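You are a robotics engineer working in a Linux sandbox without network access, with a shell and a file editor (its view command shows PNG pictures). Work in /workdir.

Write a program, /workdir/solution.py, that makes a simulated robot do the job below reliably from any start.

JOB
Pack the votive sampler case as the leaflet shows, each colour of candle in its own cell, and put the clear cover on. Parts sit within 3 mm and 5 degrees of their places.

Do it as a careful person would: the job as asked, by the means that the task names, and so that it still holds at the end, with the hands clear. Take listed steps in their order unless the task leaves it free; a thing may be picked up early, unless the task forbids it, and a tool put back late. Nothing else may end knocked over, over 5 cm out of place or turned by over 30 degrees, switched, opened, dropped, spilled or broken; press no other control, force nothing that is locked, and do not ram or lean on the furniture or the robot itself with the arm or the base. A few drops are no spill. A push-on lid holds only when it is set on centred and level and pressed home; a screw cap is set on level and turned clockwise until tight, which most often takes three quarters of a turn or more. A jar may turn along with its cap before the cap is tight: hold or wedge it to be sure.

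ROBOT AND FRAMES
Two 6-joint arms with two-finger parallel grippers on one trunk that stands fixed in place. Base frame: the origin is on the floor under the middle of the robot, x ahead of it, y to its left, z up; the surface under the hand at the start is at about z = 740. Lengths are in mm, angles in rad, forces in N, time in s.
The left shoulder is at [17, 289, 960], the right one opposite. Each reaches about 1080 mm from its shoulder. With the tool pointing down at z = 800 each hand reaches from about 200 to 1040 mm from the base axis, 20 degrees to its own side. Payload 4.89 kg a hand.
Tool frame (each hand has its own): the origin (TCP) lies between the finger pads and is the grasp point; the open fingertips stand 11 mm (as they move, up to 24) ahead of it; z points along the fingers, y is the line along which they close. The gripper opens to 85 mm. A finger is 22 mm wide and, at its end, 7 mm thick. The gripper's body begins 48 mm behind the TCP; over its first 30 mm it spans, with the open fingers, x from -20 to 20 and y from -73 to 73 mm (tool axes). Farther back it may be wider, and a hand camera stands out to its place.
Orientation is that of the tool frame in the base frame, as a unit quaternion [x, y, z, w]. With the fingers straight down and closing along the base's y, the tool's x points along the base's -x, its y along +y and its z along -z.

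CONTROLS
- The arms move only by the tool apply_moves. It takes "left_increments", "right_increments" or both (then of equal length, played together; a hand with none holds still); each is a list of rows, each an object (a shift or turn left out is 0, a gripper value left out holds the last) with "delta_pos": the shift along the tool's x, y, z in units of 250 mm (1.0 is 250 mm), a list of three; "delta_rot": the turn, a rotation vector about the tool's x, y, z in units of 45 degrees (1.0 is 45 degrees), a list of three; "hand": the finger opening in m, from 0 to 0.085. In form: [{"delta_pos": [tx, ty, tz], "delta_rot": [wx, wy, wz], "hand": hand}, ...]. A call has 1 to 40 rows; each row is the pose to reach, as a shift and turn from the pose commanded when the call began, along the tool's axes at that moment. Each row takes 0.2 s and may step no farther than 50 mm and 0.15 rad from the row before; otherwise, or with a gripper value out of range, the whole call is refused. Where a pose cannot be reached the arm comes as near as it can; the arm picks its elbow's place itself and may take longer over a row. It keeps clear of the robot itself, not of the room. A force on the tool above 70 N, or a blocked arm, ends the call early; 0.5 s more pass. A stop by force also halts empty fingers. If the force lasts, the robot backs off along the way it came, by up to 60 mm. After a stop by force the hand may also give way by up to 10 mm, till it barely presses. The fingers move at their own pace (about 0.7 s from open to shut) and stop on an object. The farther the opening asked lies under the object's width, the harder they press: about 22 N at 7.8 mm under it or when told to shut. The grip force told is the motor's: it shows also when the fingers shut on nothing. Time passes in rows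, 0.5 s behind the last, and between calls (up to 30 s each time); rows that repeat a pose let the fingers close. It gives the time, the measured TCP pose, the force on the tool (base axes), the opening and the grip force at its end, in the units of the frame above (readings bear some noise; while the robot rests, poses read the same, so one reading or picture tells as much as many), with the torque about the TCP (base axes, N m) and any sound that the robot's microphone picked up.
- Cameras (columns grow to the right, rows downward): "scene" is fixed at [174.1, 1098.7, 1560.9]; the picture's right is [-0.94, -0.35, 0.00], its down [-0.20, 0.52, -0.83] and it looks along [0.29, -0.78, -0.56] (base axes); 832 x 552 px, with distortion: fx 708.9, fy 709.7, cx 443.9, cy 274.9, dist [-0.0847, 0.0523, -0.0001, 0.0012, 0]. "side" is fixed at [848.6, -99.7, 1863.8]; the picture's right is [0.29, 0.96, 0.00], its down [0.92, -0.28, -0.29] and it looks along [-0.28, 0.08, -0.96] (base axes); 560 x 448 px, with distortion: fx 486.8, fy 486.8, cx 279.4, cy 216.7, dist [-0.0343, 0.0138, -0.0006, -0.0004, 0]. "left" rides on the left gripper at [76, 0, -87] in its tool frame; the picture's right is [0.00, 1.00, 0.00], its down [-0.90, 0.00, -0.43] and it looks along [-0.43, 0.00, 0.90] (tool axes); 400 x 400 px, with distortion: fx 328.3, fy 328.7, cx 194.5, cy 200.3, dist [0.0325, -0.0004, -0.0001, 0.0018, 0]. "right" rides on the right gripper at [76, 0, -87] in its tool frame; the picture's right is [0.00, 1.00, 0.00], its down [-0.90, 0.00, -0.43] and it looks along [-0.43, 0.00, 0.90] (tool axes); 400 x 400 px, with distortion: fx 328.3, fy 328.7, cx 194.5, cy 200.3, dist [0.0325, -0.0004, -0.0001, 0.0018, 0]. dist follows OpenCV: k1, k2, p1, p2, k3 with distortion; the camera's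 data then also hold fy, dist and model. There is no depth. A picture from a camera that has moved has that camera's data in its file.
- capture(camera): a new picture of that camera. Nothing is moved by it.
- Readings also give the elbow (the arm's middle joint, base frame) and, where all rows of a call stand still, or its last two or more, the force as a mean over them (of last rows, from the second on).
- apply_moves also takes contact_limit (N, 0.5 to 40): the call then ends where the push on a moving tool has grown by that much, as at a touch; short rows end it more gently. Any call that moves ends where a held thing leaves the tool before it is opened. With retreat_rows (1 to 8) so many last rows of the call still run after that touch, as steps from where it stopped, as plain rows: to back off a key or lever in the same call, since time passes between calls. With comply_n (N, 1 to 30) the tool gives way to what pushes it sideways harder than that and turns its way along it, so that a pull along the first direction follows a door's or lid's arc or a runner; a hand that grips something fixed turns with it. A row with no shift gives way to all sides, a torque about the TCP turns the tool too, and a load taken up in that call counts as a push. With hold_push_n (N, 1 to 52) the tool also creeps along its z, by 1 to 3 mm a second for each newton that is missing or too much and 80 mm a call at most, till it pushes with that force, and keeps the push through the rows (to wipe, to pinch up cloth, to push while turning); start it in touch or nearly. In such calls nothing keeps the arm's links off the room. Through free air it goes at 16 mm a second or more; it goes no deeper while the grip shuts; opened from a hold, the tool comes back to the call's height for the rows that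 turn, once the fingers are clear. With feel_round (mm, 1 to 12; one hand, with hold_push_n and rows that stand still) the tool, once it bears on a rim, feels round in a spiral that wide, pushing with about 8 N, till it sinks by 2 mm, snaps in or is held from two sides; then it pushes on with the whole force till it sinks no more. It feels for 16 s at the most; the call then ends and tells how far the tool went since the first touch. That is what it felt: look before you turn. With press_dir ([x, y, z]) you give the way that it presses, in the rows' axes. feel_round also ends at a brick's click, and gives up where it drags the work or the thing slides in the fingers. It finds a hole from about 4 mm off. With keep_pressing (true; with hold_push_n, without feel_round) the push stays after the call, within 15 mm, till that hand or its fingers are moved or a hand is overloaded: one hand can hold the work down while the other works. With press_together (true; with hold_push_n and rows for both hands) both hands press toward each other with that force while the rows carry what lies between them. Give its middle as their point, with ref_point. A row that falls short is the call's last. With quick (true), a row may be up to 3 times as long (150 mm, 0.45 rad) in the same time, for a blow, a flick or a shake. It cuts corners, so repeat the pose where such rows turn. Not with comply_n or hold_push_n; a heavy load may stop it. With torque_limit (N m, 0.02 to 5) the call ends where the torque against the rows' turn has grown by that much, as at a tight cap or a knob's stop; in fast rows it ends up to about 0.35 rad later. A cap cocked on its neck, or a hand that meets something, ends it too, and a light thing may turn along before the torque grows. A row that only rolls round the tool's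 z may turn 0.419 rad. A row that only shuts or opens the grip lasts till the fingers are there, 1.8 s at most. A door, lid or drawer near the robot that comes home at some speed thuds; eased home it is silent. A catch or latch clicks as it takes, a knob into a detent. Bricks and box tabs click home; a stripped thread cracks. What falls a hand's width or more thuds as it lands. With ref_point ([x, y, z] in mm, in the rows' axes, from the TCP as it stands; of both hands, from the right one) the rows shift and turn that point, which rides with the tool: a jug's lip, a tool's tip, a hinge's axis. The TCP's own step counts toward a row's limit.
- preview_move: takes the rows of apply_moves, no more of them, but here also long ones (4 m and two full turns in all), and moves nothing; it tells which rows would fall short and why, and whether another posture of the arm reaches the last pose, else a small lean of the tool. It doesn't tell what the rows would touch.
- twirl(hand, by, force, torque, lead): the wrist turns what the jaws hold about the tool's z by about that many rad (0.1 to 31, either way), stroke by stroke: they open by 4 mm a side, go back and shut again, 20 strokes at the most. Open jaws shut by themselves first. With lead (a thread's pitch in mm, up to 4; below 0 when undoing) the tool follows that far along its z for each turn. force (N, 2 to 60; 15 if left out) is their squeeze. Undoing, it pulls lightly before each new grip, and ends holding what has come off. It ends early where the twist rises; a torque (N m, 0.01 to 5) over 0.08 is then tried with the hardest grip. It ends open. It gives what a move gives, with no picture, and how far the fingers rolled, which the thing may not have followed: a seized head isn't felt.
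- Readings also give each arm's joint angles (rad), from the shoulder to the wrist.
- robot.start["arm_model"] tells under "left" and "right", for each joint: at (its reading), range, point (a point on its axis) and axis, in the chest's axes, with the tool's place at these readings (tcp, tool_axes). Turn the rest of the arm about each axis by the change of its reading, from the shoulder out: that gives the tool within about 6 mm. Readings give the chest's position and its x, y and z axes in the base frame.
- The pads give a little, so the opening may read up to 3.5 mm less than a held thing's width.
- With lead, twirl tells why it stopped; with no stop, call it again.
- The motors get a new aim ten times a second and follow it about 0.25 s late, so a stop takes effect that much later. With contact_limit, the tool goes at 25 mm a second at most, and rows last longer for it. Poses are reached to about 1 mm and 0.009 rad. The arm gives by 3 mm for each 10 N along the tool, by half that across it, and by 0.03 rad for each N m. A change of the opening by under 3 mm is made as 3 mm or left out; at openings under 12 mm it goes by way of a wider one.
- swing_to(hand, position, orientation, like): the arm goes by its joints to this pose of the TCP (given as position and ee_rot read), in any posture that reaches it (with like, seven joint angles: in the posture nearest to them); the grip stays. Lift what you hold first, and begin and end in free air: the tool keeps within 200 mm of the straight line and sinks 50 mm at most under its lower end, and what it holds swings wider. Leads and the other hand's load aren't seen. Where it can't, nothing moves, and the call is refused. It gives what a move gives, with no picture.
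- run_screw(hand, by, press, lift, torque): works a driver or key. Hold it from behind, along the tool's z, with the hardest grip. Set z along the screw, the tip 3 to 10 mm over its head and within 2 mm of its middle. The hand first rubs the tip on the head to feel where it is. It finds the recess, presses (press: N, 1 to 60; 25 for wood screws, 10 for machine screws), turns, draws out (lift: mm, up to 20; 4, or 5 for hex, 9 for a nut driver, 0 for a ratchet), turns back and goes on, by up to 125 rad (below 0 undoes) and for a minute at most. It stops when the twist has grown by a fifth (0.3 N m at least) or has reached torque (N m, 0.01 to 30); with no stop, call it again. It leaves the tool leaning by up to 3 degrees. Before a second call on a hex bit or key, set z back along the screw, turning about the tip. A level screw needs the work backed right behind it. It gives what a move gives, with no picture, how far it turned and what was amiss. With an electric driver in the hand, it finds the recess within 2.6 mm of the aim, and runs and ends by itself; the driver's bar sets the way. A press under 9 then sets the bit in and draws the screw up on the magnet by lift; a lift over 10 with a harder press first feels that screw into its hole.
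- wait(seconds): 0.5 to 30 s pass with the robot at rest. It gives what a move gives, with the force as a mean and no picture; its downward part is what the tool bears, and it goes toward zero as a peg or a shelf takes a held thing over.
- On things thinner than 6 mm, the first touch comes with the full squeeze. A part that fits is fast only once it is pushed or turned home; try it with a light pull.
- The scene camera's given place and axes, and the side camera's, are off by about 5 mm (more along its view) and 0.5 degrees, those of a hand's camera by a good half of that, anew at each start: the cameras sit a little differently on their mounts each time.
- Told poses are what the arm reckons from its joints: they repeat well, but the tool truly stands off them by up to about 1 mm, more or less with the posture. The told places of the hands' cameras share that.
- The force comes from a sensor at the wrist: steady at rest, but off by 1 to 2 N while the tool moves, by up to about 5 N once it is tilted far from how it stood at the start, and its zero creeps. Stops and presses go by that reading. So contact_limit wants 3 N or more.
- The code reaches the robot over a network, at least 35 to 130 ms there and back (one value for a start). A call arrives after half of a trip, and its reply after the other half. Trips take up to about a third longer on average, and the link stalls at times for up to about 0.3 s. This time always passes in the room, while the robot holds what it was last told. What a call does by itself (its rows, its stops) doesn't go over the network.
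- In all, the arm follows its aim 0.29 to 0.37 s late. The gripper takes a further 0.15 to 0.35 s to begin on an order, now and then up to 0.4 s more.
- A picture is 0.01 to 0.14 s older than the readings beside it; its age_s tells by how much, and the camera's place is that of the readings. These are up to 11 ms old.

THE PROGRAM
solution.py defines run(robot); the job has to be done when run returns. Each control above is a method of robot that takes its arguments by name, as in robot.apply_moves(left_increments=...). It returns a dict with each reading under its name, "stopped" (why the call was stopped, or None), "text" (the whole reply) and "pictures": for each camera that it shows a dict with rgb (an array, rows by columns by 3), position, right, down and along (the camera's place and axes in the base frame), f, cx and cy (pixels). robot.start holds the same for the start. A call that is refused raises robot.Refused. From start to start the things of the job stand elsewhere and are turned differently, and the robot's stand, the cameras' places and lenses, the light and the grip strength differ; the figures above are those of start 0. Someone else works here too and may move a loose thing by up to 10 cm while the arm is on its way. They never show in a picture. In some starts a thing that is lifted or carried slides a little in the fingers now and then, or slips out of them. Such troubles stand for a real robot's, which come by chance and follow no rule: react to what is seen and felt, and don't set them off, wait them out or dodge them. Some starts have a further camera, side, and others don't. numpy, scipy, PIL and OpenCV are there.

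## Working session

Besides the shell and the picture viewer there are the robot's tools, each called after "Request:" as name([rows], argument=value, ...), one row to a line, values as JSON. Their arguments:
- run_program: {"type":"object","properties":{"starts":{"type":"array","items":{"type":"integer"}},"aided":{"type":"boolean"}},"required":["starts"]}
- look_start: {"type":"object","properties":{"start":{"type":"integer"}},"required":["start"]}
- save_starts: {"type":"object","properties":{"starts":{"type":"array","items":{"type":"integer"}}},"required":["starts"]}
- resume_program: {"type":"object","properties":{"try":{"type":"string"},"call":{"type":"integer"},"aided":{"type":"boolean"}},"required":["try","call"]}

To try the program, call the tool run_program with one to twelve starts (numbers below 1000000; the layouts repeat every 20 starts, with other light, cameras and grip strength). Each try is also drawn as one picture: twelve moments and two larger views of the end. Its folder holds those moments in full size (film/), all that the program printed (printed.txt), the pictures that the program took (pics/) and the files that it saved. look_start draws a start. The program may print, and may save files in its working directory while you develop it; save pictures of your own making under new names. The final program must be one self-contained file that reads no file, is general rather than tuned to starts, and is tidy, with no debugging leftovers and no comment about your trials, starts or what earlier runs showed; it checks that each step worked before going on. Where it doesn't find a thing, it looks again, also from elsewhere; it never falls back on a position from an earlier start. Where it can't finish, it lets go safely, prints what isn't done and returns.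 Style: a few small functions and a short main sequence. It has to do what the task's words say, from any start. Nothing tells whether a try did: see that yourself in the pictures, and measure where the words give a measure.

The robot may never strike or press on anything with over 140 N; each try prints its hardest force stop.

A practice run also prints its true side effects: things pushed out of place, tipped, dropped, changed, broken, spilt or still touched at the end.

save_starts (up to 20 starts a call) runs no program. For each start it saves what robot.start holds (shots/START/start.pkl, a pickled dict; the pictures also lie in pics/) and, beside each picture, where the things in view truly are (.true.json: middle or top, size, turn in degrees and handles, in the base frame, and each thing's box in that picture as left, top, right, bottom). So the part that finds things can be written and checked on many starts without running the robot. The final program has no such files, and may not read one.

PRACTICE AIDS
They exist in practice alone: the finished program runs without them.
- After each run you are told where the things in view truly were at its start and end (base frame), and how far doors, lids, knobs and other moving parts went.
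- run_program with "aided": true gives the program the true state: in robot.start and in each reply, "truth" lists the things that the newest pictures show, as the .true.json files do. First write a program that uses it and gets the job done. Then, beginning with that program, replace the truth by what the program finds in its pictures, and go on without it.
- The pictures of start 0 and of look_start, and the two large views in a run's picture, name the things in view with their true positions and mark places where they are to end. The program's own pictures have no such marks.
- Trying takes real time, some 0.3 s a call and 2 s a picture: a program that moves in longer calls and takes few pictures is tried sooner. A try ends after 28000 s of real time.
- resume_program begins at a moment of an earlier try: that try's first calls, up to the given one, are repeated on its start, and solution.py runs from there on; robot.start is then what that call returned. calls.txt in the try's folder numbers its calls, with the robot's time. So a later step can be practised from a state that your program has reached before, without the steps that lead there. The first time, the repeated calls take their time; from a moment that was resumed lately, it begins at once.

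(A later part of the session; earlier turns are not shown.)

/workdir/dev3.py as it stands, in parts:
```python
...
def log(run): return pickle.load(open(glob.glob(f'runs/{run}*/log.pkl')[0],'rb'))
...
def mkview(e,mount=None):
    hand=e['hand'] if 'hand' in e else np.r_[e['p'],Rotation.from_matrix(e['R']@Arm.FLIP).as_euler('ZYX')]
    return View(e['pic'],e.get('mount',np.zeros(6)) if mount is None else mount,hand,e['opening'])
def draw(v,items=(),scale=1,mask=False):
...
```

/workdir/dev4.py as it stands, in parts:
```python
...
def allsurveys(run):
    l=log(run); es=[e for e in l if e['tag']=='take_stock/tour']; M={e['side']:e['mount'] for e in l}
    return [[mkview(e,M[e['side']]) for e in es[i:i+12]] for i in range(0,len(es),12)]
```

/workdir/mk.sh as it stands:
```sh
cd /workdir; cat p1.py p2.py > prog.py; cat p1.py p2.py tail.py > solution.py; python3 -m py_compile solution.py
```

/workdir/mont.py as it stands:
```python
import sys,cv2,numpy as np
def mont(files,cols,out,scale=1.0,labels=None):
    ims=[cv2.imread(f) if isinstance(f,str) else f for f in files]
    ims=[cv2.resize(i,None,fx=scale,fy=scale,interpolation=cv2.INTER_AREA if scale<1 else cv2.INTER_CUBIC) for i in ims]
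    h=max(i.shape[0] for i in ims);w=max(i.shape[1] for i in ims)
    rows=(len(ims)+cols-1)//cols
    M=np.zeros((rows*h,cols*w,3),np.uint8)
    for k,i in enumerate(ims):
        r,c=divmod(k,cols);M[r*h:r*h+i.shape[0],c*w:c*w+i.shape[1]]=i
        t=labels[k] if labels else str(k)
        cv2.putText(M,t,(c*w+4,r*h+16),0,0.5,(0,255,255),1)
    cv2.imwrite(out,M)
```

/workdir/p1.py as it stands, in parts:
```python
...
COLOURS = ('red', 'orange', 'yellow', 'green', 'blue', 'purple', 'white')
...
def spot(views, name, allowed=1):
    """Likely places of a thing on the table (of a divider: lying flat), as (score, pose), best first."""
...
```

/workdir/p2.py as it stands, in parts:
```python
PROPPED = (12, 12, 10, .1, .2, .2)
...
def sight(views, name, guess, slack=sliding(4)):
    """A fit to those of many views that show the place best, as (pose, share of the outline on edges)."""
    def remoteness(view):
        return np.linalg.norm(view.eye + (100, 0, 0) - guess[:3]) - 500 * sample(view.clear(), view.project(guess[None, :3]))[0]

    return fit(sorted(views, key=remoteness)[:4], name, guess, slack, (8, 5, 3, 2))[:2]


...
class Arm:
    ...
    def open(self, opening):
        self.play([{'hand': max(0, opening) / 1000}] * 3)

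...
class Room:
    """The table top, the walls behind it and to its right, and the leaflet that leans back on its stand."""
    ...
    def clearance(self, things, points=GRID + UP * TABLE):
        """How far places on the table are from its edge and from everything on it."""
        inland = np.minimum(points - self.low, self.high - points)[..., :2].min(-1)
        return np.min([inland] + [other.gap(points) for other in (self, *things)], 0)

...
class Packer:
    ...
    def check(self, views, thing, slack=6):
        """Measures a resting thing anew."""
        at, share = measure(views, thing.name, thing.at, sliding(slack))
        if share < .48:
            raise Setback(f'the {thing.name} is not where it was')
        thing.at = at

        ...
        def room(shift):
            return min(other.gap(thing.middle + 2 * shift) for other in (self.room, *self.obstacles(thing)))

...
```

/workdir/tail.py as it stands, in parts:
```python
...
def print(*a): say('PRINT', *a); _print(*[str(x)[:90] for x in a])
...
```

```bash
cd /workdir && for r in 023_start40 023_start50; do echo == $r; tail -n +2 runs/$r/trace.txt | cut -c1-170 | head -22; done; rm -f v/a.png; cat > t_x.py <<'EOF'
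from dev4 import *
ims=[]
vs=allsurveys('023_start40')[1]; P=Packer(Fake); P.room=Room(vs)
out=[]
for sc,g in spot(vs,'cover',P.room.clearance([])>34)[:14]:
    at,q=sight(vs,'cover',g,PROPPED); out.append('%.2f+%.2f(%d %d)'%(sc,q,*g[:2]))
print(' '.join(out).replace('0.','.'))
ims+=[draw(vs[k]) for k in (4,10)]
l=log('023_start50'); ims+=[draw(mkview(l[n]),[(f['name'],f['at']) for f in l[n]['fits']]) for n in (20,21)]
mont(ims,4,'v/a.png')
EOF
python3 t_x.py
```

```text
== 023_start40
 126 c68     #20 cover (762.0 -33.4 740.0 | 90.5 0.0 0.0) q1.00 d[ 1.5  0.2  0.  -2.7  0. ]
 128 c70     #21 cover (761.8 -33.2 740.0 | 90.6 0.0 0.0) q0.91 d[0.2 0.2 0.  0.1 0. ]
 132 c72     feel 0.1  F[0.  0.6 0.1]
 135 c74  picked cover right (761.1 -33.1 914.3 | 90.5 -0.3 -0.0) 13.7
 141 c77  PRINT Setback: practice drop of the cover
 221 c127    resting? #36 cover (504.7 39.2 740.0 | 79.3 0.0 0.0) -> (543.7 37.0 734.9 | 87.6 3.4 -15.7) 0.21 
 235 c135    resting? #39 cover (643.0 44.0 740.0 | 103.1 0.0 0.0) -> (650.3 38.1 740.0 | 92.1 0.0 0.0) 0.44 
 249 c143    resting? #42 cover (502.0 38.0 740.0 | 79.1 0.0 0.0) -> (507.7 43.6 740.0 | 80.6 0.0 0.0) 0.24 
 249 c143 stock case[607. -27.] cover[650.  38.]
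 265 c147    #43 cover (657.9 43.2 740.0 | -89.4 0.0 0.0) q0.45 d[-4.8  7.8  0.  -1.5  0. ]
 265 c147 PRINT Setback: the cover is not where it was
 343 c196    resting? #58 cover (504.0 39.0 740.0 | 80.5 0.0 0.0) -> (511.1 32.7 740.0 | 66.5 0.0 0.0) 0.31 
 356 c203    resting? #61 cover (502.0 38.0 740.0 | 79.1 0.0 0.0) -> (507.5 37.2 740.0 | 82.0 0.0 0.0) 0.29 
 370 c211    resting? #64 cover (643.0 44.0 740.0 | 96.3 0.0 0.0) -> (661.0 50.0 708.7 | 92.5 1.9 -3.6) 0.31 
 370 c211 stock case[607. -27.] cover[511.  33.]
 389 c217    #65 cover (515.6 41.4 740.0 | 71.4 0.0 0.0) q0.51 d[ 9.8 -0.6  0.   4.9  0. ]
 391 c219    #66 cover (519.1 38.2 740.0 | 70.6 0.0 0.0) q0.34 d[-2.  -4.3  0.  -0.7  0. ]
 391 c219 PRINT Setback: the cover is not where it was
 464 c266    resting? #81 cover (502.8 -9.2 740.0 | 83.0 0.0 0.0) -> (507.1 -13.2 740.0 | 81.0 0.0 0.0) 0.27 
 482 c276    resting? #84 cover (502.0 38.0 740.0 | 79.1 0.0 0.0) -> (510.2 35.1 740.0 | 61.8 0.0 0.0) 0.25 
 496 c284    resting? #87 cover (502.0 86.0 740.0 | 79.1 0.0 0.0) -> (490.9 89.0 789.2 | 84.1 0.9 0.2) 0.30 
 496 c284 stock case[607. -27.] cover(490.9 89.0 789.2 | 84.1 0.9 0.2)
== 023_start50
 122 c72     #20 cover (784.2 -2.3 740.0 | 86.5 0.0 0.0) q0.51 d[ 2.5 -1.7  0.   2.   0. ]
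 124 c74     #21 cover (784.5 -5.2 740.0 | 86.5 0.0 0.0) q0.47 d[-2.9 -0.4  0.   0.   0. ]
 124 c74  PRINT Setback: the cover is not where it was
 177 c113 stock case[494.   2.] cover[730. -52.]
 193 c117    #34 cover (729.7 -51.6 740.0 | 86.2 0.0 0.0) q1.00 d[0.3 0.4 0.  1.  0. ]
 194 c119    #35 cover (729.3 -51.6 740.0 | 86.1 0.0 0.0) q0.91 d[-0.   0.4  0.  -0.1  0. ]
 198 c121    feel 0.0  F[ 0.  -0.8  0.1]
 202 c123 picked cover right (729.6 -51.7 913.7 | 86.2 0.2 -0.3) 13.7
 206 c126 PRINT Setback: practice drop of the cover
 275 c174    resting? #50 cover (701.9 -34.3 740.0 | 84.8 0.0 0.0) -> (678.6 -39.0 755.4 | 82.1 2.9 10.0) 0.70 
 291 c184    resting? #53 cover (700.0 -34.0 740.0 | 85.9 0.0 0.0) -> (678.3 -37.2 755.6 | 83.0 1.5 10.4) 0.72 
 291 c184 stock case[494.   2.] cover(678.3 -37.2 755.6 | 83.0 1.5 10.4)
 301 c187    #54 cover (678.3 -36.7 755.6 | 83.4 1.5 10.4) q0.90 d[ 0.4  0.1 -0.   0.4  0. ]
 303 c189    #55 cover (678.1 -36.8 755.6 | 83.3 1.5 10.4) q0.88 d[-0.1  0.2 -0.  -0.2  0. ]
 308 c192    feel -0.1  F[-0.6 -0.1  0.5]
 311 c194 picked cover right (696.1 -36.7 927.9 | 83.3 1.4 10.2) 13.7
 320 c197    feel 2.9 touch F[ 0.1 -0.5 -2.6]
 323 c199 set down (747.2 -460.4 916.7 | 28.6 -0.1 -0.0)
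 326 c202    #56 cover (747.4 -458.8 740.0 | 28.2 0.0 0.0) q1.00 d[ 1.   1.4  0.  -0.4  0. ]
 328 c204    #57 cover (747.4 -458.5 740.0 | 28.3 0.0 0.0) q0.90 d[0.1 0.3 0.  0.  0. ]
 331 c206    feel -0.2  F[-0.1 -0.6  0.8]
 335 c208 picked cover right (747.2 -457.9 913.6 | 28.6 -0.1 -0.0) 13.7
.37+.38(556 2) .36+.29(643 -31) .35+.49(502 38) .33+.39(502 89) .33+.38(556 47) .33+.51(643 44) .31+.26(634 -130) .30+.26(592 83) .28+.39(643 -88) .28+.30(967 161) .27+.31(595 -133) .26+.35(556 -52) .25+.53(403 575) .21+.42(412 -556)
```

View /workdir/v/a.png

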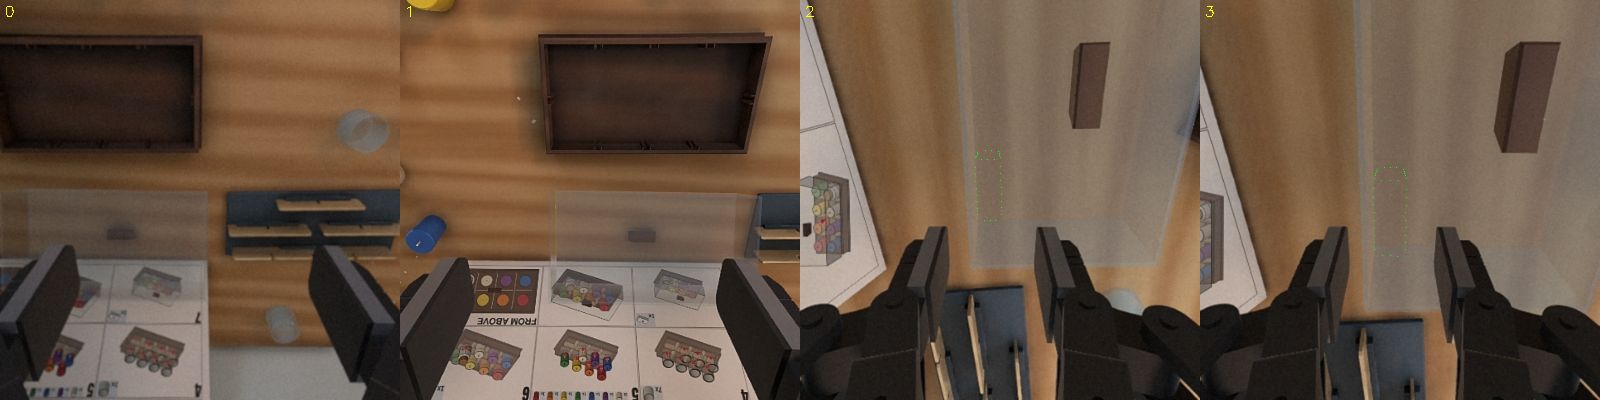

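```bash
cd /workdir && cat > t_q.py <<'EOF'
from dev3 import *
import sys,collections
Q=collections.defaultdict(list)
for pat in sys.argv[1:]:
  for d in sorted(glob.glob(f'runs/{pat}*/log.pkl')):
    for e in pickle.load(open(d,'rb')):
        for f in e['fits']:
            if f.get('resting'): continue
            nm='candle' if f['name'] in COLOURS else f['name']
            Q[e['tag'].split('/')[-1],nm].append((round(float(f['q']),2),d.split('/')[1][:3]+':'+d.split('/')[1][9:]+'#%d'%e['n']))
for k in sorted(Q):
    v=sorted(Q[k]); print(k,len(v),'med',v[len(v)//2][0],' '.join('%.2f(%s)'%x for x in v[:5]).replace('0.','.'))
EOF
python3 t_q.py 012 013_start4 013_start52 013_start53 013_start54 013_start55 020_start41 021_start42
```

```text
('insert', 'candle') 344 med 0.88 .45(013:49#130) .48(013:43#135) .64(013:45#119) .75(013:43#136) .75(013:45#108)
('insert', 'case') 548 med 0.82 .62(013:42#125) .64(013:54#108) .66(013:43#119) .67(013:42#130) .67(013:45#109)
('insert', 'cover') 50 med 0.42 .10(012:46#131) .10(012:46#132) .20(013:45#134) .20(013:52#121) .20(013:55#116)
('insert', 'glass') 364 med 0.84 .50(020:41#144) .54(013:43#89) .56(013:52#50) .58(012:41#70) .59(012:41#50)
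('insert', 'jar') 52 med 0.66 .52(012:44#117) .52(013:55#111) .54(013:55#111) .56(013:45#128) .57(013:45#129)
('insert', 'long divider') 58 med 0.98 .49(013:45#26) .59(013:45#27) .73(013:45#26) .74(013:45#23) .78(012:41#22)
('insert', 'short divider') 222 med 0.97 .67(013:53#36) .67(013:54#34) .70(013:45#38) .73(013:55#34) .75(013:45#38)
('pick', 'candle') 196 med 0.93 .68(013:54#104) .76(013:45#90) .77(013:49#106) .78(013:45#97) .78(013:53#79)
('pick', 'cover') 28 med 0.84 .81(012:41#115) .81(012:44#119) .81(012:46#129) .81(013:43#143) .81(013:45#131)
('pick', 'glass') 205 med 0.91 .10(013:43#68) .20(012:46#52) .40(012:47#91) .41(012:47#104) .41(012:47#117)
('pick', 'jar') 35 med 0.67 .35(013:49#138) .46(013:54#110) .52(013:54#111) .56(013:45#126) .60(020:41#167)
('pick', 'long divider') 32 med 1.0 .91(013:45#24) .96(020:41#59) .97(020:41#58) .99(012:46#20) .99(013:45#25)
('pick', 'short divider') 86 med 0.98 .95(013:42#34) .96(012:41#31) .97(012:44#24) .97(012:46#24) .97(012:47#28)
('sits_right', 'candle') 86 med 0.84 .67(013:43#105) .68(012:46#104) .68(012:46#116) .69(013:43#120) .73(012:46#99)
('sits_right', 'glass') 91 med 0.93 .81(012:41#57) .82(012:41#67) .83(012:41#47) .83(012:41#52) .83(012:41#72)
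('sits_right', 'jar') 13 med 0.65 .57(013:45#130) .58(013:54#114) .62(013:43#142) .63(013:48#110) .64(013:55#112)
('tour', 'short divider') 12 med 0.81 .56(013:42#50) .71(013:42#46) .75(013:42#49) .75(013:42#50) .75(013:42#51)
```

```bash
cd /workdir && sed -i "s/        if share < .48:/        if share < (.45 if thing.name in ('jar', 'case') else .6):/" p2.py && sh mk.sh && ls runs/023_start50 runs/023_start50/film; ls runs/023_start50/pics | tail -4
```

```text
runs/023_start50:
calls.txt
film
film.png
log.pkl
pics
printed.txt
solution.py
trace.txt

runs/023_start50/film:
00_0s.png
01_18s.png
02_43s.png
03_59s.png
04_82s.png
05_114s.png
06_136s.png
07_171s.png
08_211s.png
09_251s.png
10_316s.png
11_368s.png
246_right.json
246_right.png
250_right.json
250_right.png
```

Request:
run_program(starts=[57,58,59,60,61,62,63,64,65,66,67,68], aided=true)

```text
start 57: the program ran to its end; ended at 1193 s after 724 calls; force stops 0; side effects: none; picture: runs/024_start57/film.png
truly, at the start (base frame, mm): sampler case middle [551.0, -1.0, 757.0], turned 1.0 degrees; long divider middle [847.0, 321.0, 760.0], turned -96.0 degrees; short divider middle [815.0, 391.0, 760.0], turned -96.0 degrees; short divider middle [801.0, 260.0, 760.0], turned -96.0 degrees; short divider middle [768.0, 329.0, 760.0], turned -96.0 degrees; votive glass middle [625.0, 330.0, 760.0], turned 146.0 degrees; votive candle middle [941.0, -326.0, 767.0], turned 117.0 degrees; votive glass middle [608.0, 203.0, 760.0], turned -39.0 degrees; votive candle middle [818.0, -355.0, 767.0], turned -28.0 degrees; votive glass middle [822.0, 532.0, 760.0], turned 32.0 degrees; votive candle middle [677.0, -281.0, 767.0], turned 71.0 degrees; votive glass middle [695.0, 409.0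, 760.0], turned -80.0 degrees; votive candle middle [828.0, -214.0, 767.0], turned -75.0 degrees; votive glass middle [685.0, 256.0, 760.0], turned -93.0 degrees; votive candle middle [604.0, -380.0, 767.0], turned 39.0 degrees; votive glass middle [965.0, 251.0, 760.0], turned -169.0 degrees
truly, at the end (base frame, mm): sampler case middle [552.0, 0.0, 757.0], turned 1.0 degrees; long divider middle [552.0, 0.0, 759.0], turned -179.0 degrees; short divider middle [493.0, -2.0, 759.0], turned 91.0 degrees; short divider middle [611.0, 2.0, 759.0], turned 91.0 degrees; short divider middle [552.0, 0.0, 759.0], turned 91.0 degrees; votive glass middle [522.0, -29.0, 765.0], turned 92.0 degrees; votive candle middle [641.0, -28.0, 777.0], turned 165.0 degrees; votive glass middle [640.0, -27.0, 765.0], turned -66.0 degrees; votive candle middle [582.0, -29.0, 777.0], turned 31.0 degrees; votive glass middle [580.0, 31.0, 765.0], turned -25.0 degrees; votive candle middle [522.0, -30.0, 777.0], turned 147.0 degrees; votive glass middle [639.0, 32.0, 765.0], turned -139.0 degrees; votive candle middle [464.0, -32.0, 777.0], turned -31.0 degrees; votive glass middle [581.0, -28.0, 765.0], turned -134.0 degrees; votive candle middle [640.0, 32.0, 777.0], turned 101.0 degrees; votive glass middle [464.0, -30.0, 765.0], turned 148.0 degrees
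Setback: the glass is not where it was
The case is packed and covered.

start 58: the program ran to its end; ended at 1279 s after 802 calls; force stops 0; side effects: none; picture: runs/024_start58/film.png
truly, at the start (base frame, mm): sampler case middle [701.0, 10.0, 757.0], turned -90.0 degrees; long divider middle [906.0, 346.0, 760.0], turned -91.0 degrees; short divider middle [867.0, 412.0, 760.0], turned -91.0 degrees; short divider middle [865.0, 280.0, 760.0], turned -91.0 degrees; short divider middle [826.0, 346.0, 760.0], turned -91.0 degrees; votive glass middle [544.0, 252.0, 760.0], turned -161.0 degrees; votive candle middle [814.0, -489.0, 767.0], turned -109.0 degrees; votive glass middle [748.0, 240.0, 760.0], turned 173.0 degrees; votive candle middle [830.0, -144.0, 767.0], turned 64.0 degrees; votive glass middle [647.0, 341.0, 760.0], turned -25.0 degrees; votive candle middle [717.0, -316.0, 767.0], turned 80.0 degrees; votive glass middle [703.0, 445.0, 760.0], turned 70.0 degrees; votive candle middle [720.0, -232.0, 767.0], turned 105.0 degrees; votive glass middle [971.0, 313.0, 760.0], turned -68.0 degrees; votive candle middle [485.0, -396.0, 767.0], turned -55.0 degrees; votive glass middle [649.0, 244.0, 760.0], turned 87.0 degrees
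truly, at the end (base frame, mm): sampler case middle [701.0, 10.0, 757.0], turned -90.0 degrees; long divider middle [701.0, 10.0, 759.0], turned 90.0 degrees; short divider middle [701.0, -49.0, 759.0], turned -180.0 degrees; short divider middle [701.0, 69.0, 759.0], turned 180.0 degrees; short divider middle [701.0, 10.0, 759.0], turned 180.0 degrees; votive glass middle [730.0, -77.0, 765.0], turned 154.0 degrees; votive candle middle [729.0, 98.0, 777.0], turned -20.0 degrees; votive glass middle [730.0, 40.0, 765.0], turned 131.0 degrees; votive candle middle [729.0, 39.0, 777.0], turned 34.0 degrees; votive glass middle [672.0, 40.0, 765.0], turned -70.0 degrees; votive candle middle [731.0, -20.0, 777.0], turned 127.0 degrees; votive glass middle [671.0, -19.0, 765.0], turned 15.0 degrees; votive candle middle [730.0, -79.0, 777.0], turned 146.0 degrees; votive glass middle [671.0, 100.0, 765.0], turned -117.0 degrees; votive candle middle [671.0, 99.0, 777.0], turned 3.0 degrees; votive glass middle [730.0, -19.0, 765.0], turned 43.0 degrees
Setback: the left arm stopped in row 4 (left hand): the held thing left the tool; the commanded pos
Setback: the glass is not where it was
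The case is packed and covered.

start 59: the program ran to its end; ended at 1473 s after 862 calls; force stops 0; side effects: none; picture: runs/024_start59/film.png
truly, at the start (base frame, mm): sampler case middle [556.0, 40.0, 757.0], turned -7.0 degrees; long divider middle [909.0, 320.0, 760.0], turned -90.0 degrees; short divider middle [869.0, 386.0, 760.0], turned -90.0 degrees; short divider middle [869.0, 254.0, 760.0], turned -90.0 degrees; short divider middle [829.0, 320.0, 760.0], turned -90.0 degrees; votive glass middle [550.0, 293.0, 760.0], turned 101.0 degrees; votive candle middle [955.0, -309.0, 767.0], turned -91.0 degrees; votive glass middle [1058.0, 233.0, 760.0], turned 144.0 degrees; votive candle middle [556.0, -279.0, 767.0], turned -124.0 degrees; votive glass middle [627.0, 414.0, 760.0], turned -174.0 degrees; votive candle middle [642.0, -362.0, 767.0], turned -18.0 degrees; votive glass middle [722.0, 401.0, 760.0], turned -28.0 degrees; votive candle middle [763.0, -215.0, 767.0], turned -53.0 degrees; votive glass middle [746.0, 215.0, 760.0], turned 126.0 degrees; votive candle middle [862.0, -194.0, 767.0], turned -117.0 degrees; votive glass middle [769.0, 481.0, 760.0], turned 70.0 degrees
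truly, at the end (base frame, mm): sampler case middle [557.0, 39.0, 757.0], turned -7.0 degrees; long divider middle [557.0, 39.0, 759.0], turned -7.0 degrees; short divider middle [616.0, 32.0, 759.0], turned 83.0 degrees; short divider middle [498.0, 46.0, 759.0], turned -97.0 degrees; short divider middle [557.0, 39.0, 759.0], turned 83.0 degrees; votive glass middle [531.0, 72.0, 765.0], turned 53.0 degrees; votive candle middle [472.0, 78.0, 777.0], turned -63.0 degrees; votive glass middle [465.0, 21.0, 765.0], turned 125.0 degrees; votive candle middle [532.0, 72.0, 777.0], turned -85.0 degrees; votive glass middle [648.0, 57.0, 765.0], turned 121.0 degrees; votive candle middle [591.0, 65.0, 777.0], turned 27.0 degrees; votive glass middle [590.0, 65.0, 765.0], turned -95.0 degrees; votive candle middle [649.0, 58.0, 777.0], turned 0.0 degrees; votive glass middle [472.0, 79.0, 765.0], turned 75.0 degrees; votive candle middle [465.0, 21.0, 777.0], turned -78.0 degrees; votive glass middle [523.0, 14.0, 765.0], turned -1.0 degrees
Setback: the left arm stopped in row 27 (left hand): the held thing left the tool; the commanded po
Setback: the left arm stopped in row 5 (left hand): the held thing left the tool; the commanded pos
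Setback: the right arm stopped in row 5 (right hand): the held thing left the tool; the commanded p
The case is packed and covered.

start 60: the program ran to its end; ended at 2046 s after 1207 calls; force stops 0; side effects: none; picture: runs/024_start60/film.png
truly, at the start (base frame, mm): sampler case middle [609.0, -27.0, 757.0], turned -90.0 degrees; long divider middle [828.0, 263.0, 760.0], turned -89.0 degrees; short divider middle [787.0, 329.0, 760.0], turned -89.0 degrees; short divider middle [789.0, 197.0, 760.0], turned -89.0 degrees; short divider middle [748.0, 262.0, 760.0], turned -89.0 degrees; votive glass middle [400.0, -43.0, 760.0], turned 168.0 degrees; votive candle middle [617.0, -440.0, 767.0], turned 19.0 degrees; votive glass middle [592.0, 465.0, 760.0], turned 132.0 degrees; votive candle middle [562.0, -333.0, 767.0], turned 179.0 degrees; votive glass middle [481.0, 119.0, 760.0], turned 47.0 degrees; votive candle middle [503.0, -258.0, 767.0], turned -66.0 degrees; votive glass middle [645.0, 296.0, 760.0], turned -180.0 degrees; votive candle middle [465.0, 3.0, 767.0], turned 169.0 degrees; votive glass middle [492.0, 345.0, 760.0], turned 78.0 degrees; votive candle middle [790.0, -323.0, 767.0], turned -145.0 degrees; votive glass middle [967.0, 236.0, 760.0], turned 30.0 degrees
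truly, at the end (base frame, mm): sampler case middle [610.0, -27.0, 757.0], turned -90.0 degrees; long divider middle [610.0, -27.0, 759.0], turned -90.0 degrees; short divider middle [611.0, -86.0, 759.0], turned -180.0 degrees; short divider middle [610.0, 32.0, 759.0], turned -180.0 degrees; short divider middle [610.0, -28.0, 759.0], turned -180.0 degrees; votive glass middle [638.0, 2.0, 765.0], turned -172.0 degrees; votive candle middle [640.0, 60.0, 777.0], turned 80.0 degrees; votive glass middle [582.0, -56.0, 765.0], turned 72.0 degrees; votive candle middle [640.0, 2.0, 777.0], turned -125.0 degrees; votive glass middle [639.0, 62.0, 765.0], turned 18.0 degrees; votive candle middle [639.0, -58.0, 777.0], turned -18.0 degrees; votive glass middle [639.0, -56.0, 765.0], turned 136.0 degrees; votive candle middle [639.0, -115.0, 777.0], turned 155.0 degrees; votive glass middle [640.0, -116.0, 765.0], turned 33.0 degrees; votive candle middle [581.0, 61.0, 777.0], turned -101.0 degrees; votive glass middle [580.0, 3.0, 765.0], turned -16.0 degrees
Setback: the left arm stopped in row 4 (left hand): the held thing left the tool; the commanded pos
Setback: there is no way to grip the short divider
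Setback: there is no way to grip the short divider
Setback: there is no way to grip the short divider
Setback: there is no way to grip the short divider
Setback: there is no way to grip the short divider
Setback: there is no way to grip the short divider
Setback: there is no way to grip the short divider
The case is packed and covered.

start 61: the program ran to its end; ended at 1172 s after 710 calls; force stops 0; side effects: none; picture: runs/024_start61/film.png
truly, at the start (base frame, mm): sampler case middle [468.0, 1.0, 757.0], turned -8.0 degrees; long divider middle [809.0, 320.0, 760.0], turned -90.0 degrees; short divider middle [769.0, 386.0, 760.0], turned -90.0 degrees; short divider middle [769.0, 254.0, 760.0], turned -90.0 degrees; short divider middle [729.0, 320.0, 760.0], turned -90.0 degrees; votive glass middle [639.0, 423.0, 760.0], turned -155.0 degrees; votive candle middle [643.0, -228.0, 767.0], turned -120.0 degrees; votive glass middle [655.0, 160.0, 760.0], turned 61.0 degrees; votive candle middle [509.0, -142.0, 767.0], turned -143.0 degrees; votive glass middle [628.0, 253.0, 760.0], turned 180.0 degrees; votive candle middle [572.0, -190.0, 767.0], turned 86.0 degrees; votive glass middle [395.0, 350.0, 760.0], turned 149.0 degrees; votive candle middle [692.0, -373.0, 767.0], turned 164.0 degrees; votive glass middle [881.0, 226.0, 760.0], turned 45.0 degrees; votive candle middle [355.0, -163.0, 767.0], turned 161.0 degrees; votive glass middle [550.0, 258.0, 760.0], turned 130.0 degrees
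truly, at the end (base frame, mm): sampler case middle [469.0, 0.0, 757.0], turned -9.0 degrees; long divider middle [469.0, 0.0, 759.0], turned -8.0 degrees; short divider middle [528.0, -8.0, 759.0], turned 81.0 degrees; short divider middle [411.0, 9.0, 759.0], turned 81.0 degrees; short divider middle [470.0, 0.0, 759.0], turned 81.0 degrees; votive glass middle [494.0, -32.0, 765.0], turned 136.0 degrees; votive candle middle [387.0, 43.0, 777.0], turned -95.0 degrees; votive glass middle [443.0, 34.0, 765.0], turned 25.0 degrees; votive candle middle [445.0, 33.0, 777.0], turned -120.0 degrees; votive glass middle [560.0, 17.0, 765.0], turned 126.0 degrees; votive candle middle [503.0, 24.0, 777.0], turned 107.0 degrees; votive glass middle [435.0, -23.0, 765.0], turned 79.0 degrees; votive candle middle [561.0, 16.0, 777.0], turned -143.0 degrees; votive glass middle [377.0, -15.0, 765.0], turned 8.0 degrees; votive candle middle [378.0, -15.0, 777.0], turned -177.0 degrees; votive glass middle [502.0, 26.0, 765.0], turned 82.0 degrees
Setback: the glass is not where it was
The case is packed and covered.

start 62: the program ran to its end; ended at 997 s after 644 calls; force stops 0; side effects: none; picture: runs/024_start62/film.png
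truly, at the start (base frame, mm): sampler case middle [513.0, -113.0, 757.0], turned -8.0 degrees; long divider middle [860.0, 338.0, 760.0], turned -72.0 degrees; short divider middle [801.0, 388.0, 760.0], turned -72.0 degrees; short divider middle [842.0, 262.0, 760.0], turned -72.0 degrees; short divider middle [784.0, 313.0, 760.0], turned -72.0 degrees; votive glass middle [499.0, 48.0, 760.0], turned 21.0 degrees; votive candle middle [533.0, -313.0, 767.0], turned -28.0 degrees; votive glass middle [587.0, 288.0, 760.0], turned -169.0 degrees; votive candle middle [661.0, -313.0, 767.0], turned 36.0 degrees; votive glass middle [643.0, 93.0, 760.0], turned 69.0 degrees; votive candle middle [680.0, -450.0, 767.0], turned -132.0 degrees; votive glass middle [533.0, 194.0, 760.0], turned 43.0 degrees; votive candle middle [763.0, -224.0, 767.0], turned 174.0 degrees; votive glass middle [505.0, 364.0, 760.0], turned -169.0 degrees; votive candle middle [702.0, -235.0, 767.0], turned 98.0 degrees; votive glass middle [684.0, 343.0, 760.0], turned 159.0 degrees
truly, at the end (base frame, mm): sampler case middle [512.0, -113.0, 757.0], turned -8.0 degrees; long divider middle [512.0, -113.0, 759.0], turned -8.0 degrees; short divider middle [571.0, -122.0, 759.0], turned -98.0 degrees; short divider middle [454.0, -105.0, 759.0], turned -98.0 degrees; short divider middle [513.0, -113.0, 759.0], turned -98.0 degrees; votive glass middle [429.0, -70.0, 765.0], turned -6.0 degrees; votive candle middle [429.0, -71.0, 777.0], turned 8.0 degrees; votive glass middle [603.0, -96.0, 765.0], turned 131.0 degrees; votive candle middle [487.0, -78.0, 777.0], turned 67.0 degrees; votive glass middle [487.0, -79.0, 765.0], turned 33.0 degrees; votive candle middle [546.0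, -88.0, 777.0], turned -68.0 degrees; votive glass middle [545.0, -87.0, 765.0], turned 4.0 degrees; votive candle middle [603.0, -97.0, 777.0], turned -155.0 degrees; votive glass middle [421.0, -128.0, 765.0], turned 121.0 degrees; votive candle middle [420.0, -130.0, 777.0], turned 130.0 degrees; votive glass middle [478.0, -137.0, 765.0], turned 102.0 degrees
The case is packed and covered.

start 63: the program ran to its end; ended at 1055 s after 660 calls; force stops 0; side effects: none; picture: runs/024_start63/film.png
truly, at the start (base frame, mm): sampler case middle [601.0, 10.0, 757.0], turned -90.0 degrees; long divider middle [864.0, 343.0, 760.0], turned -79.0 degrees; short divider middle [812.0, 400.0, 760.0], turned -79.0 degrees; short divider middle [838.0, 271.0, 760.0], turned -79.0 degrees; short divider middle [786.0, 328.0, 760.0], turned -79.0 degrees; votive glass middle [486.0, 186.0, 760.0], turned -178.0 degrees; votive candle middle [649.0, -430.0, 767.0], turned -54.0 degrees; votive glass middle [459.0, 428.0, 760.0], turned 56.0 degrees; votive candle middle [648.0, -249.0, 767.0], turned 58.0 degrees; votive glass middle [580.0, 221.0, 760.0], turned 51.0 degrees; votive candle middle [676.0, -173.0, 767.0], turned -68.0 degrees; votive glass middle [693.0, 261.0, 760.0], turned 171.0 degrees; votive candle middle [482.0, -401.0, 767.0], turned -5.0 degrees; votive glass middle [381.0, 252.0, 760.0], turned -122.0 degrees; votive candle middle [426.0, -210.0, 767.0], turned -102.0 degrees; votive glass middle [689.0, 358.0, 760.0], turned 62.0 degrees
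truly, at the end (base frame, mm): sampler case middle [602.0, 10.0, 757.0], turned -90.0 degrees; long divider middle [602.0, 10.0, 759.0], turned -90.0 degrees; short divider middle [602.0, -49.0, 759.0], turned 180.0 degrees; short divider middle [601.0, 69.0, 759.0], turned 0.0 degrees; short divider middle [602.0, 10.0, 759.0], turned 0.0 degrees; votive glass middle [631.0, 99.0, 765.0], turned 152.0 degrees; votive candle middle [631.0, 98.0, 777.0], turned 7.0 degrees; votive glass middle [572.0, 40.0, 765.0], turned -1.0 degrees; votive candle middle [631.0, 39.0, 777.0], turned 100.0 degrees; votive glass middle [631.0, 40.0, 765.0], turned 18.0 degrees; votive candle middle [631.0, -21.0, 777.0], turned -34.0 degrees; votive glass middle [631.0, -19.0, 765.0], turned 128.0 degrees; votive candle middle [631.0, -79.0, 777.0], turned 55.0 degrees; votive glass middle [630.0, -79.0, 765.0], turned -166.0 degrees; votive candle middle [572.0, 98.0, 777.0], turned -75.0 degrees; votive glass middle [573.0, 99.0, 765.0], turned 16.0 degrees
The case is packed and covered.

start 64: the program ran to its end; ended at 1058 s after 667 calls; force stops 0; side effects: none; picture: runs/024_start64/film.png
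truly, at the start (base frame, mm): sampler case middle [551.0, 10.0, 757.0], turned -90.0 degrees; long divider middle [759.0, 320.0, 760.0], turned -90.0 degrees; short divider middle [719.0, 386.0, 760.0], turned -90.0 degrees; short divider middle [719.0, 254.0, 760.0], turned -90.0 degrees; short divider middle [679.0, 320.0, 760.0], turned -90.0 degrees; votive glass middle [414.0, 270.0, 760.0], turned 116.0 degrees; votive candle middle [760.0, -311.0, 767.0], turned 0.0 degrees; votive glass middle [686.0, 503.0, 760.0], turned 111.0 degrees; votive candle middle [600.0, -495.0, 767.0], turned -106.0 degrees; votive glass middle [558.0, 337.0, 760.0], turned -78.0 degrees; votive candle middle [543.0, -220.0, 767.0], turned 87.0 degrees; votive glass middle [410.0, 484.0, 760.0], turned 79.0 degrees; votive candle middle [562.0, -343.0, 767.0], turned -83.0 degrees; votive glass middle [399.0, 13.0, 760.0], turned 61.0 degrees; votive candle middle [711.0, -374.0, 767.0], turned -100.0 degrees; votive glass middle [833.0, 288.0, 760.0], turned 23.0 degrees
truly, at the end (base frame, mm): sampler case middle [550.0, 9.0, 757.0], turned -89.0 degrees; long divider middle [550.0, 9.0, 759.0], turned -89.0 degrees; short divider middle [551.0, -50.0, 759.0], turned -179.0 degrees; short divider middle [550.0, 68.0, 759.0], turned -179.0 degrees; short divider middle [551.0, 9.0, 759.0], turned -179.0 degrees; votive glass middle [579.0, 39.0, 765.0], turned 71.0 degrees; votive candle middle [579.0, 98.0, 777.0], turned 42.0 degrees; votive glass middle [521.0, -20.0, 765.0], turned 50.0 degrees; votive candle middle [580.0, 39.0, 777.0], turned 28.0 degrees; votive glass middle [581.0, -20.0, 765.0], turned -120.0 degrees; votive candle middle [581.0, -20.0,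 777.0], turned 118.0 degrees; votive glass middle [521.0, 39.0, 765.0], turned 7.0 degrees; votive candle middle [581.0, -80.0, 777.0], turned -37.0 degrees; votive glass middle [579.0, 98.0, 765.0], turned 47.0 degrees; votive candle middle [521.0, 97.0, 777.0], turned -55.0 degrees; votive glass middle [580.0, -79.0, 765.0], turned -21.0 degrees
The case is packed and covered.

start 65: the program ran to its end; ended at 1135 s after 711 calls; force stops 0; side effects: none; picture: runs/024_start65/film.png
truly, at the start (base frame, mm): sampler case middle [551.0, 10.0, 757.0], turned -90.0 degrees; long divider middle [771.0, 362.0, 760.0], turned -96.0 degrees; short divider middle [739.0, 432.0, 760.0], turned -96.0 degrees; short divider middle [725.0, 301.0, 760.0], turned -96.0 degrees; short divider middle [692.0, 371.0, 760.0], turned -96.0 degrees; votive glass middle [479.0, 342.0, 760.0], turned -131.0 degrees; votive candle middle [571.0, -533.0, 767.0], turned 46.0 degrees; votive glass middle [581.0, 312.0, 760.0], turned -154.0 degrees; votive candle middle [632.0, -189.0, 767.0], turned 130.0 degrees; votive glass middle [582.0, 410.0, 760.0], turned 151.0 degrees; votive candle middle [567.0, -432.0, 767.0], turned -64.0 degrees; votive glass middle [458.0, 182.0, 760.0], turned -90.0 degrees; votive candle middle [723.0, -186.0, 767.0], turned 128.0 degrees; votive glass middle [608.0, 203.0, 760.0], turned 116.0 degrees; votive candle middle [428.0, 9.0, 767.0], turned -147.0 degrees; votive glass middle [738.0, 191.0, 760.0], turned -72.0 degrees
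truly, at the end (base frame, mm): sampler case middle [551.0, 10.0, 757.0], turned -90.0 degrees; long divider middle [551.0, 10.0, 759.0], turned 90.0 degrees; short divider middle [552.0, -49.0, 759.0], turned -180.0 degrees; short divider middle [551.0, 69.0, 759.0], turned -180.0 degrees; short divider middle [551.0, 10.0, 759.0], turned -180.0 degrees; votive glass middle [521.0, 99.0, 765.0], turned 170.0 degrees; votive candle middle [581.0, 98.0, 777.0], turned 179.0 degrees; votive glass middle [581.0, -77.0, 765.0], turned 161.0 degrees; votive candle middle [581.0, 39.0, 777.0], turned 161.0 degrees; votive glass middle [522.0, 40.0, 765.0], turned 91.0 degrees; votive candle middle [581.0, -20.0, 777.0], turned 0.0 degrees; votive glass middle [580.0, 99.0, 765.0], turned -119.0 degrees; votive candle middle [582.0, -79.0, 777.0], turned 158.0 degrees; votive glass middle [580.0, 40.0, 765.0], turned 88.0 degrees; votive candle middle [522.0, 98.0, 777.0], turned -163.0 degrees; votive glass middle [580.0, -20.0, 765.0], turned -43.0 degrees
Setback: the yellow is not where it was
The case is packed and covered.

start 66: the program ran to its end; ended at 1825 s after 1060 calls; force stops 0; side effects: none; picture: runs/024_start66/film.png
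truly, at the start (base frame, mm): sampler case middle [707.0, 1.0, 757.0], turned -90.0 degrees; long divider middle [865.0, 285.0, 760.0], turned -86.0 degrees; short divider middle [820.0, 348.0, 760.0], turned -86.0 degrees; short divider middle [829.0, 216.0, 760.0], turned -86.0 degrees; short divider middle [785.0, 279.0, 760.0], turned -86.0 degrees; votive glass middle [537.0, 204.0, 760.0], turned 62.0 degrees; votive candle middle [520.0, -142.0, 767.0], turned -101.0 degrees; votive glass middle [679.0, 189.0, 760.0], turned 80.0 degrees; votive candle middle [847.0, -195.0, 767.0], turned 101.0 degrees; votive glass middle [610.0, 370.0, 760.0], turned -90.0 degrees; votive candle middle [603.0, -83.0, 767.0], turned -84.0 degrees; votive glass middle [898.0, 469.0, 760.0], turned -173.0 degrees; votive candle middle [464.0, -309.0, 767.0], turned 100.0 degrees; votive glass middle [678.0, 381.0, 760.0], turned 174.0 degrees; votive candle middle [759.0, -439.0, 767.0], turned -63.0 degrees; votive glass middle [497.0, 32.0, 760.0], turned 112.0 degrees
truly, at the end (base frame, mm): sampler case middle [707.0, -1.0, 757.0], turned -90.0 degrees; long divider middle [706.0, -1.0, 759.0], turned -90.0 degrees; short divider middle [789.0, 316.0, 760.0], turned -91.0 degrees; short divider middle [810.0, 183.0, 752.0], turned -92.0 degrees; short divider middle [749.0, 250.0, 760.0], turned -91.0 degrees; votive glass middle [537.0, 204.0, 760.0], turned 62.0 degrees; votive candle middle [520.0, -142.0, 767.0], turned -101.0 degrees; votive glass middle [679.0, 189.0, 760.0], turned 80.0 degrees; votive candle middle [847.0, -195.0, 767.0], turned 101.0 degrees; votive glass middle [610.0, 370.0, 760.0], turned -90.0 degrees; votive candle middle [603.0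, -83.0, 767.0], turned -84.0 degrees; votive glass middle [898.0, 469.0, 760.0], turned -173.0 degrees; votive candle middle [464.0, -309.0, 767.0], turned 100.0 degrees; votive glass middle [678.0, 381.0, 760.0], turned 174.0 degrees; votive candle middle [759.0, -439.0, 767.0], turned -63.0 degrees; votive glass middle [497.0, 32.0, 760.0], turned 112.0 degrees
Setback: the left arm stopped in row 5 (left hand): the held thing left the tool; the commanded pos
Setback: there is no way to grip the short divider
Setback: there is no way to grip the short divider
Setback: there is no way to grip the short divider
Setback: there is no way to grip the short divider
Setback: there is no way to grip the short divider
Setback: there is no way to grip the short divider
Setback: there is no way to grip the short divider
Setback: there is no way to grip the short divider
Setback: there is no way to grip the short divider
Setback: there is no way to grip the short divider
Setback: there is no way to grip the short divider
Setback: there is no way to grip the short divider
Setback: there is no way to grip the short divider
Setback: there is no way to grip the short divider
Setback: there is no way to grip the short divider
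Not packed: short divider, short divider, short divider, glass, glass, glass, glass, glass, glass, gla

start 67: the program ran to its end; ended at 1256 s after 817 calls; force stops 0; side effects: none; picture: runs/024_start67/film.png
truly, at the start (base frame, mm): sampler case middle [712.0, 34.0, 757.0], turned 88.0 degrees; long divider middle [979.0, 342.0, 760.0], turned -79.0 degrees; short divider middle [927.0, 398.0, 760.0], turned -79.0 degrees; short divider middle [953.0, 269.0, 760.0], turned -79.0 degrees; short divider middle [901.0, 326.0, 760.0], turned -79.0 degrees; votive glass middle [583.0, -33.0, 760.0], turned 85.0 degrees; votive candle middle [685.0, -354.0, 767.0], turned 81.0 degrees; votive glass middle [679.0, 262.0, 760.0], turned 125.0 degrees; votive candle middle [710.0, -188.0, 767.0], turned 151.0 degrees; votive glass middle [502.0, 484.0, 760.0], turned -99.0 degrees; votive candle middle [794.0, -156.0, 767.0], turned -76.0 degrees; votive glass middle [538.0, 391.0, 760.0], turned 9.0 degrees; votive candle middle [784.0, -281.0, 767.0], turned -142.0 degrees; votive glass middle [754.0, 412.0, 760.0], turned -148.0 degrees; votive candle middle [645.0, -167.0, 767.0], turned 85.0 degrees; votive glass middle [679.0, 532.0, 760.0], turned 158.0 degrees
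truly, at the end (base frame, mm): sampler case middle [715.0, 32.0, 757.0], turned 89.0 degrees; long divider middle [715.0, 32.0, 759.0], turned -91.0 degrees; short divider middle [713.0, -27.0, 759.0], turned -1.0 degrees; short divider middle [716.0, 91.0, 759.0], turned -1.0 degrees; short divider middle [714.0, 32.0, 759.0], turned -1.0 degrees; votive glass middle [746.0, 120.0, 765.0], turned 98.0 degrees; votive candle middle [747.0, 120.0, 777.0], turned 124.0 degrees; votive glass middle [743.0, 2.0, 765.0], turned 78.0 degrees; votive candle middle [745.0, 61.0, 777.0], turned -170.0 degrees; votive glass middle [686.0, 63.0, 765.0], turned -177.0 degrees; votive candle middle [743.0, 1.0, 777.0], turned -33.0 degrees; votive glass middle [742.0, -57.0, 765.0], turned -56.0 degrees; votive candle middle [742.0, -57.0, 777.0], turned -101.0 degrees; votive glass middle [688.0, 121.0, 765.0], turned 151.0 degrees; votive candle middle [688.0, 121.0, 777.0], turned 114.0 degrees; votive glass middle [685.0, 4.0, 765.0], turned 80.0 degrees
Setback: the left arm stopped in row 5 (left hand): the held thing left the tool; the commanded pos
Setback: the yellow is not where it was
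The case is packed and covered.

start 68: the program ran to its end; ended at 1017 s after 652 calls; force stops 0; side effects: none; picture: runs/024_start68/film.png
truly, at the start (base frame, mm): sampler case middle [557.0, -30.0, 757.0], turned -89.0 degrees; long divider middle [748.0, 278.0, 760.0], turned -91.0 degrees; short divider middle [709.0, 344.0, 760.0], turned -91.0 degrees; short divider middle [707.0, 212.0, 760.0], turned -91.0 degrees; short divider middle [668.0, 279.0, 760.0], turned -91.0 degrees; votive glass middle [422.0, 47.0, 760.0], turned 143.0 degrees; votive candle middle [552.0, -420.0, 767.0], turned 179.0 degrees; votive glass middle [450.0, 161.0, 760.0], turned -16.0 degrees; votive candle middle [632.0, -255.0, 767.0], turned 82.0 degrees; votive glass middle [592.0, 272.0, 760.0], turned 137.0 degrees; votive candle middle [719.0, -400.0, 767.0], turned -117.0 degrees; votive glass middle [404.0, 286.0, 760.0], turned -61.0 degrees; votive candle middle [559.0, -230.0, 767.0], turned 73.0 degrees; votive glass middle [871.0, 254.0, 760.0], turned 103.0 degrees; votive candle middle [362.0, -95.0, 767.0], turned -13.0 degrees; votive glass middle [463.0, 363.0, 760.0], turned 16.0 degrees
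truly, at the end (base frame, mm): sampler case middle [557.0, -31.0, 757.0], turned -89.0 degrees; long divider middle [557.0, -31.0, 759.0], turned -89.0 degrees; short divider middle [558.0, -90.0, 759.0], turned -179.0 degrees; short divider middle [556.0, 29.0, 759.0], turned 1.0 degrees; short divider middle [557.0, -31.0, 759.0], turned -179.0 degrees; votive glass middle [585.0, 58.0, 765.0], turned 130.0 degrees; votive candle middle [585.0, 59.0, 777.0], turned -121.0 degrees; votive glass middle [586.0, -1.0, 765.0], turned -44.0 degrees; votive candle middle [586.0, -1.0, 777.0], turned 133.0 degrees; votive glass middle [587.0, -60.0, 765.0], turned 90.0 degrees; votive candle middle [587.0, -60.0, 777.0], turned -57.0 degrees; votive glass middle [588.0, -118.0, 765.0], turned -99.0 degrees; votive candle middle [588.0, -119.0, 777.0], turned 108.0 degrees; votive glass middle [526.0, 57.0, 765.0], turned 59.0 degrees; votive candle middle [526.0, 58.0, 777.0], turned 2.0 degrees; votive glass middle [527.0, -1.0, 765.0], turned -44.0 degrees
The case is packed and covered.
```

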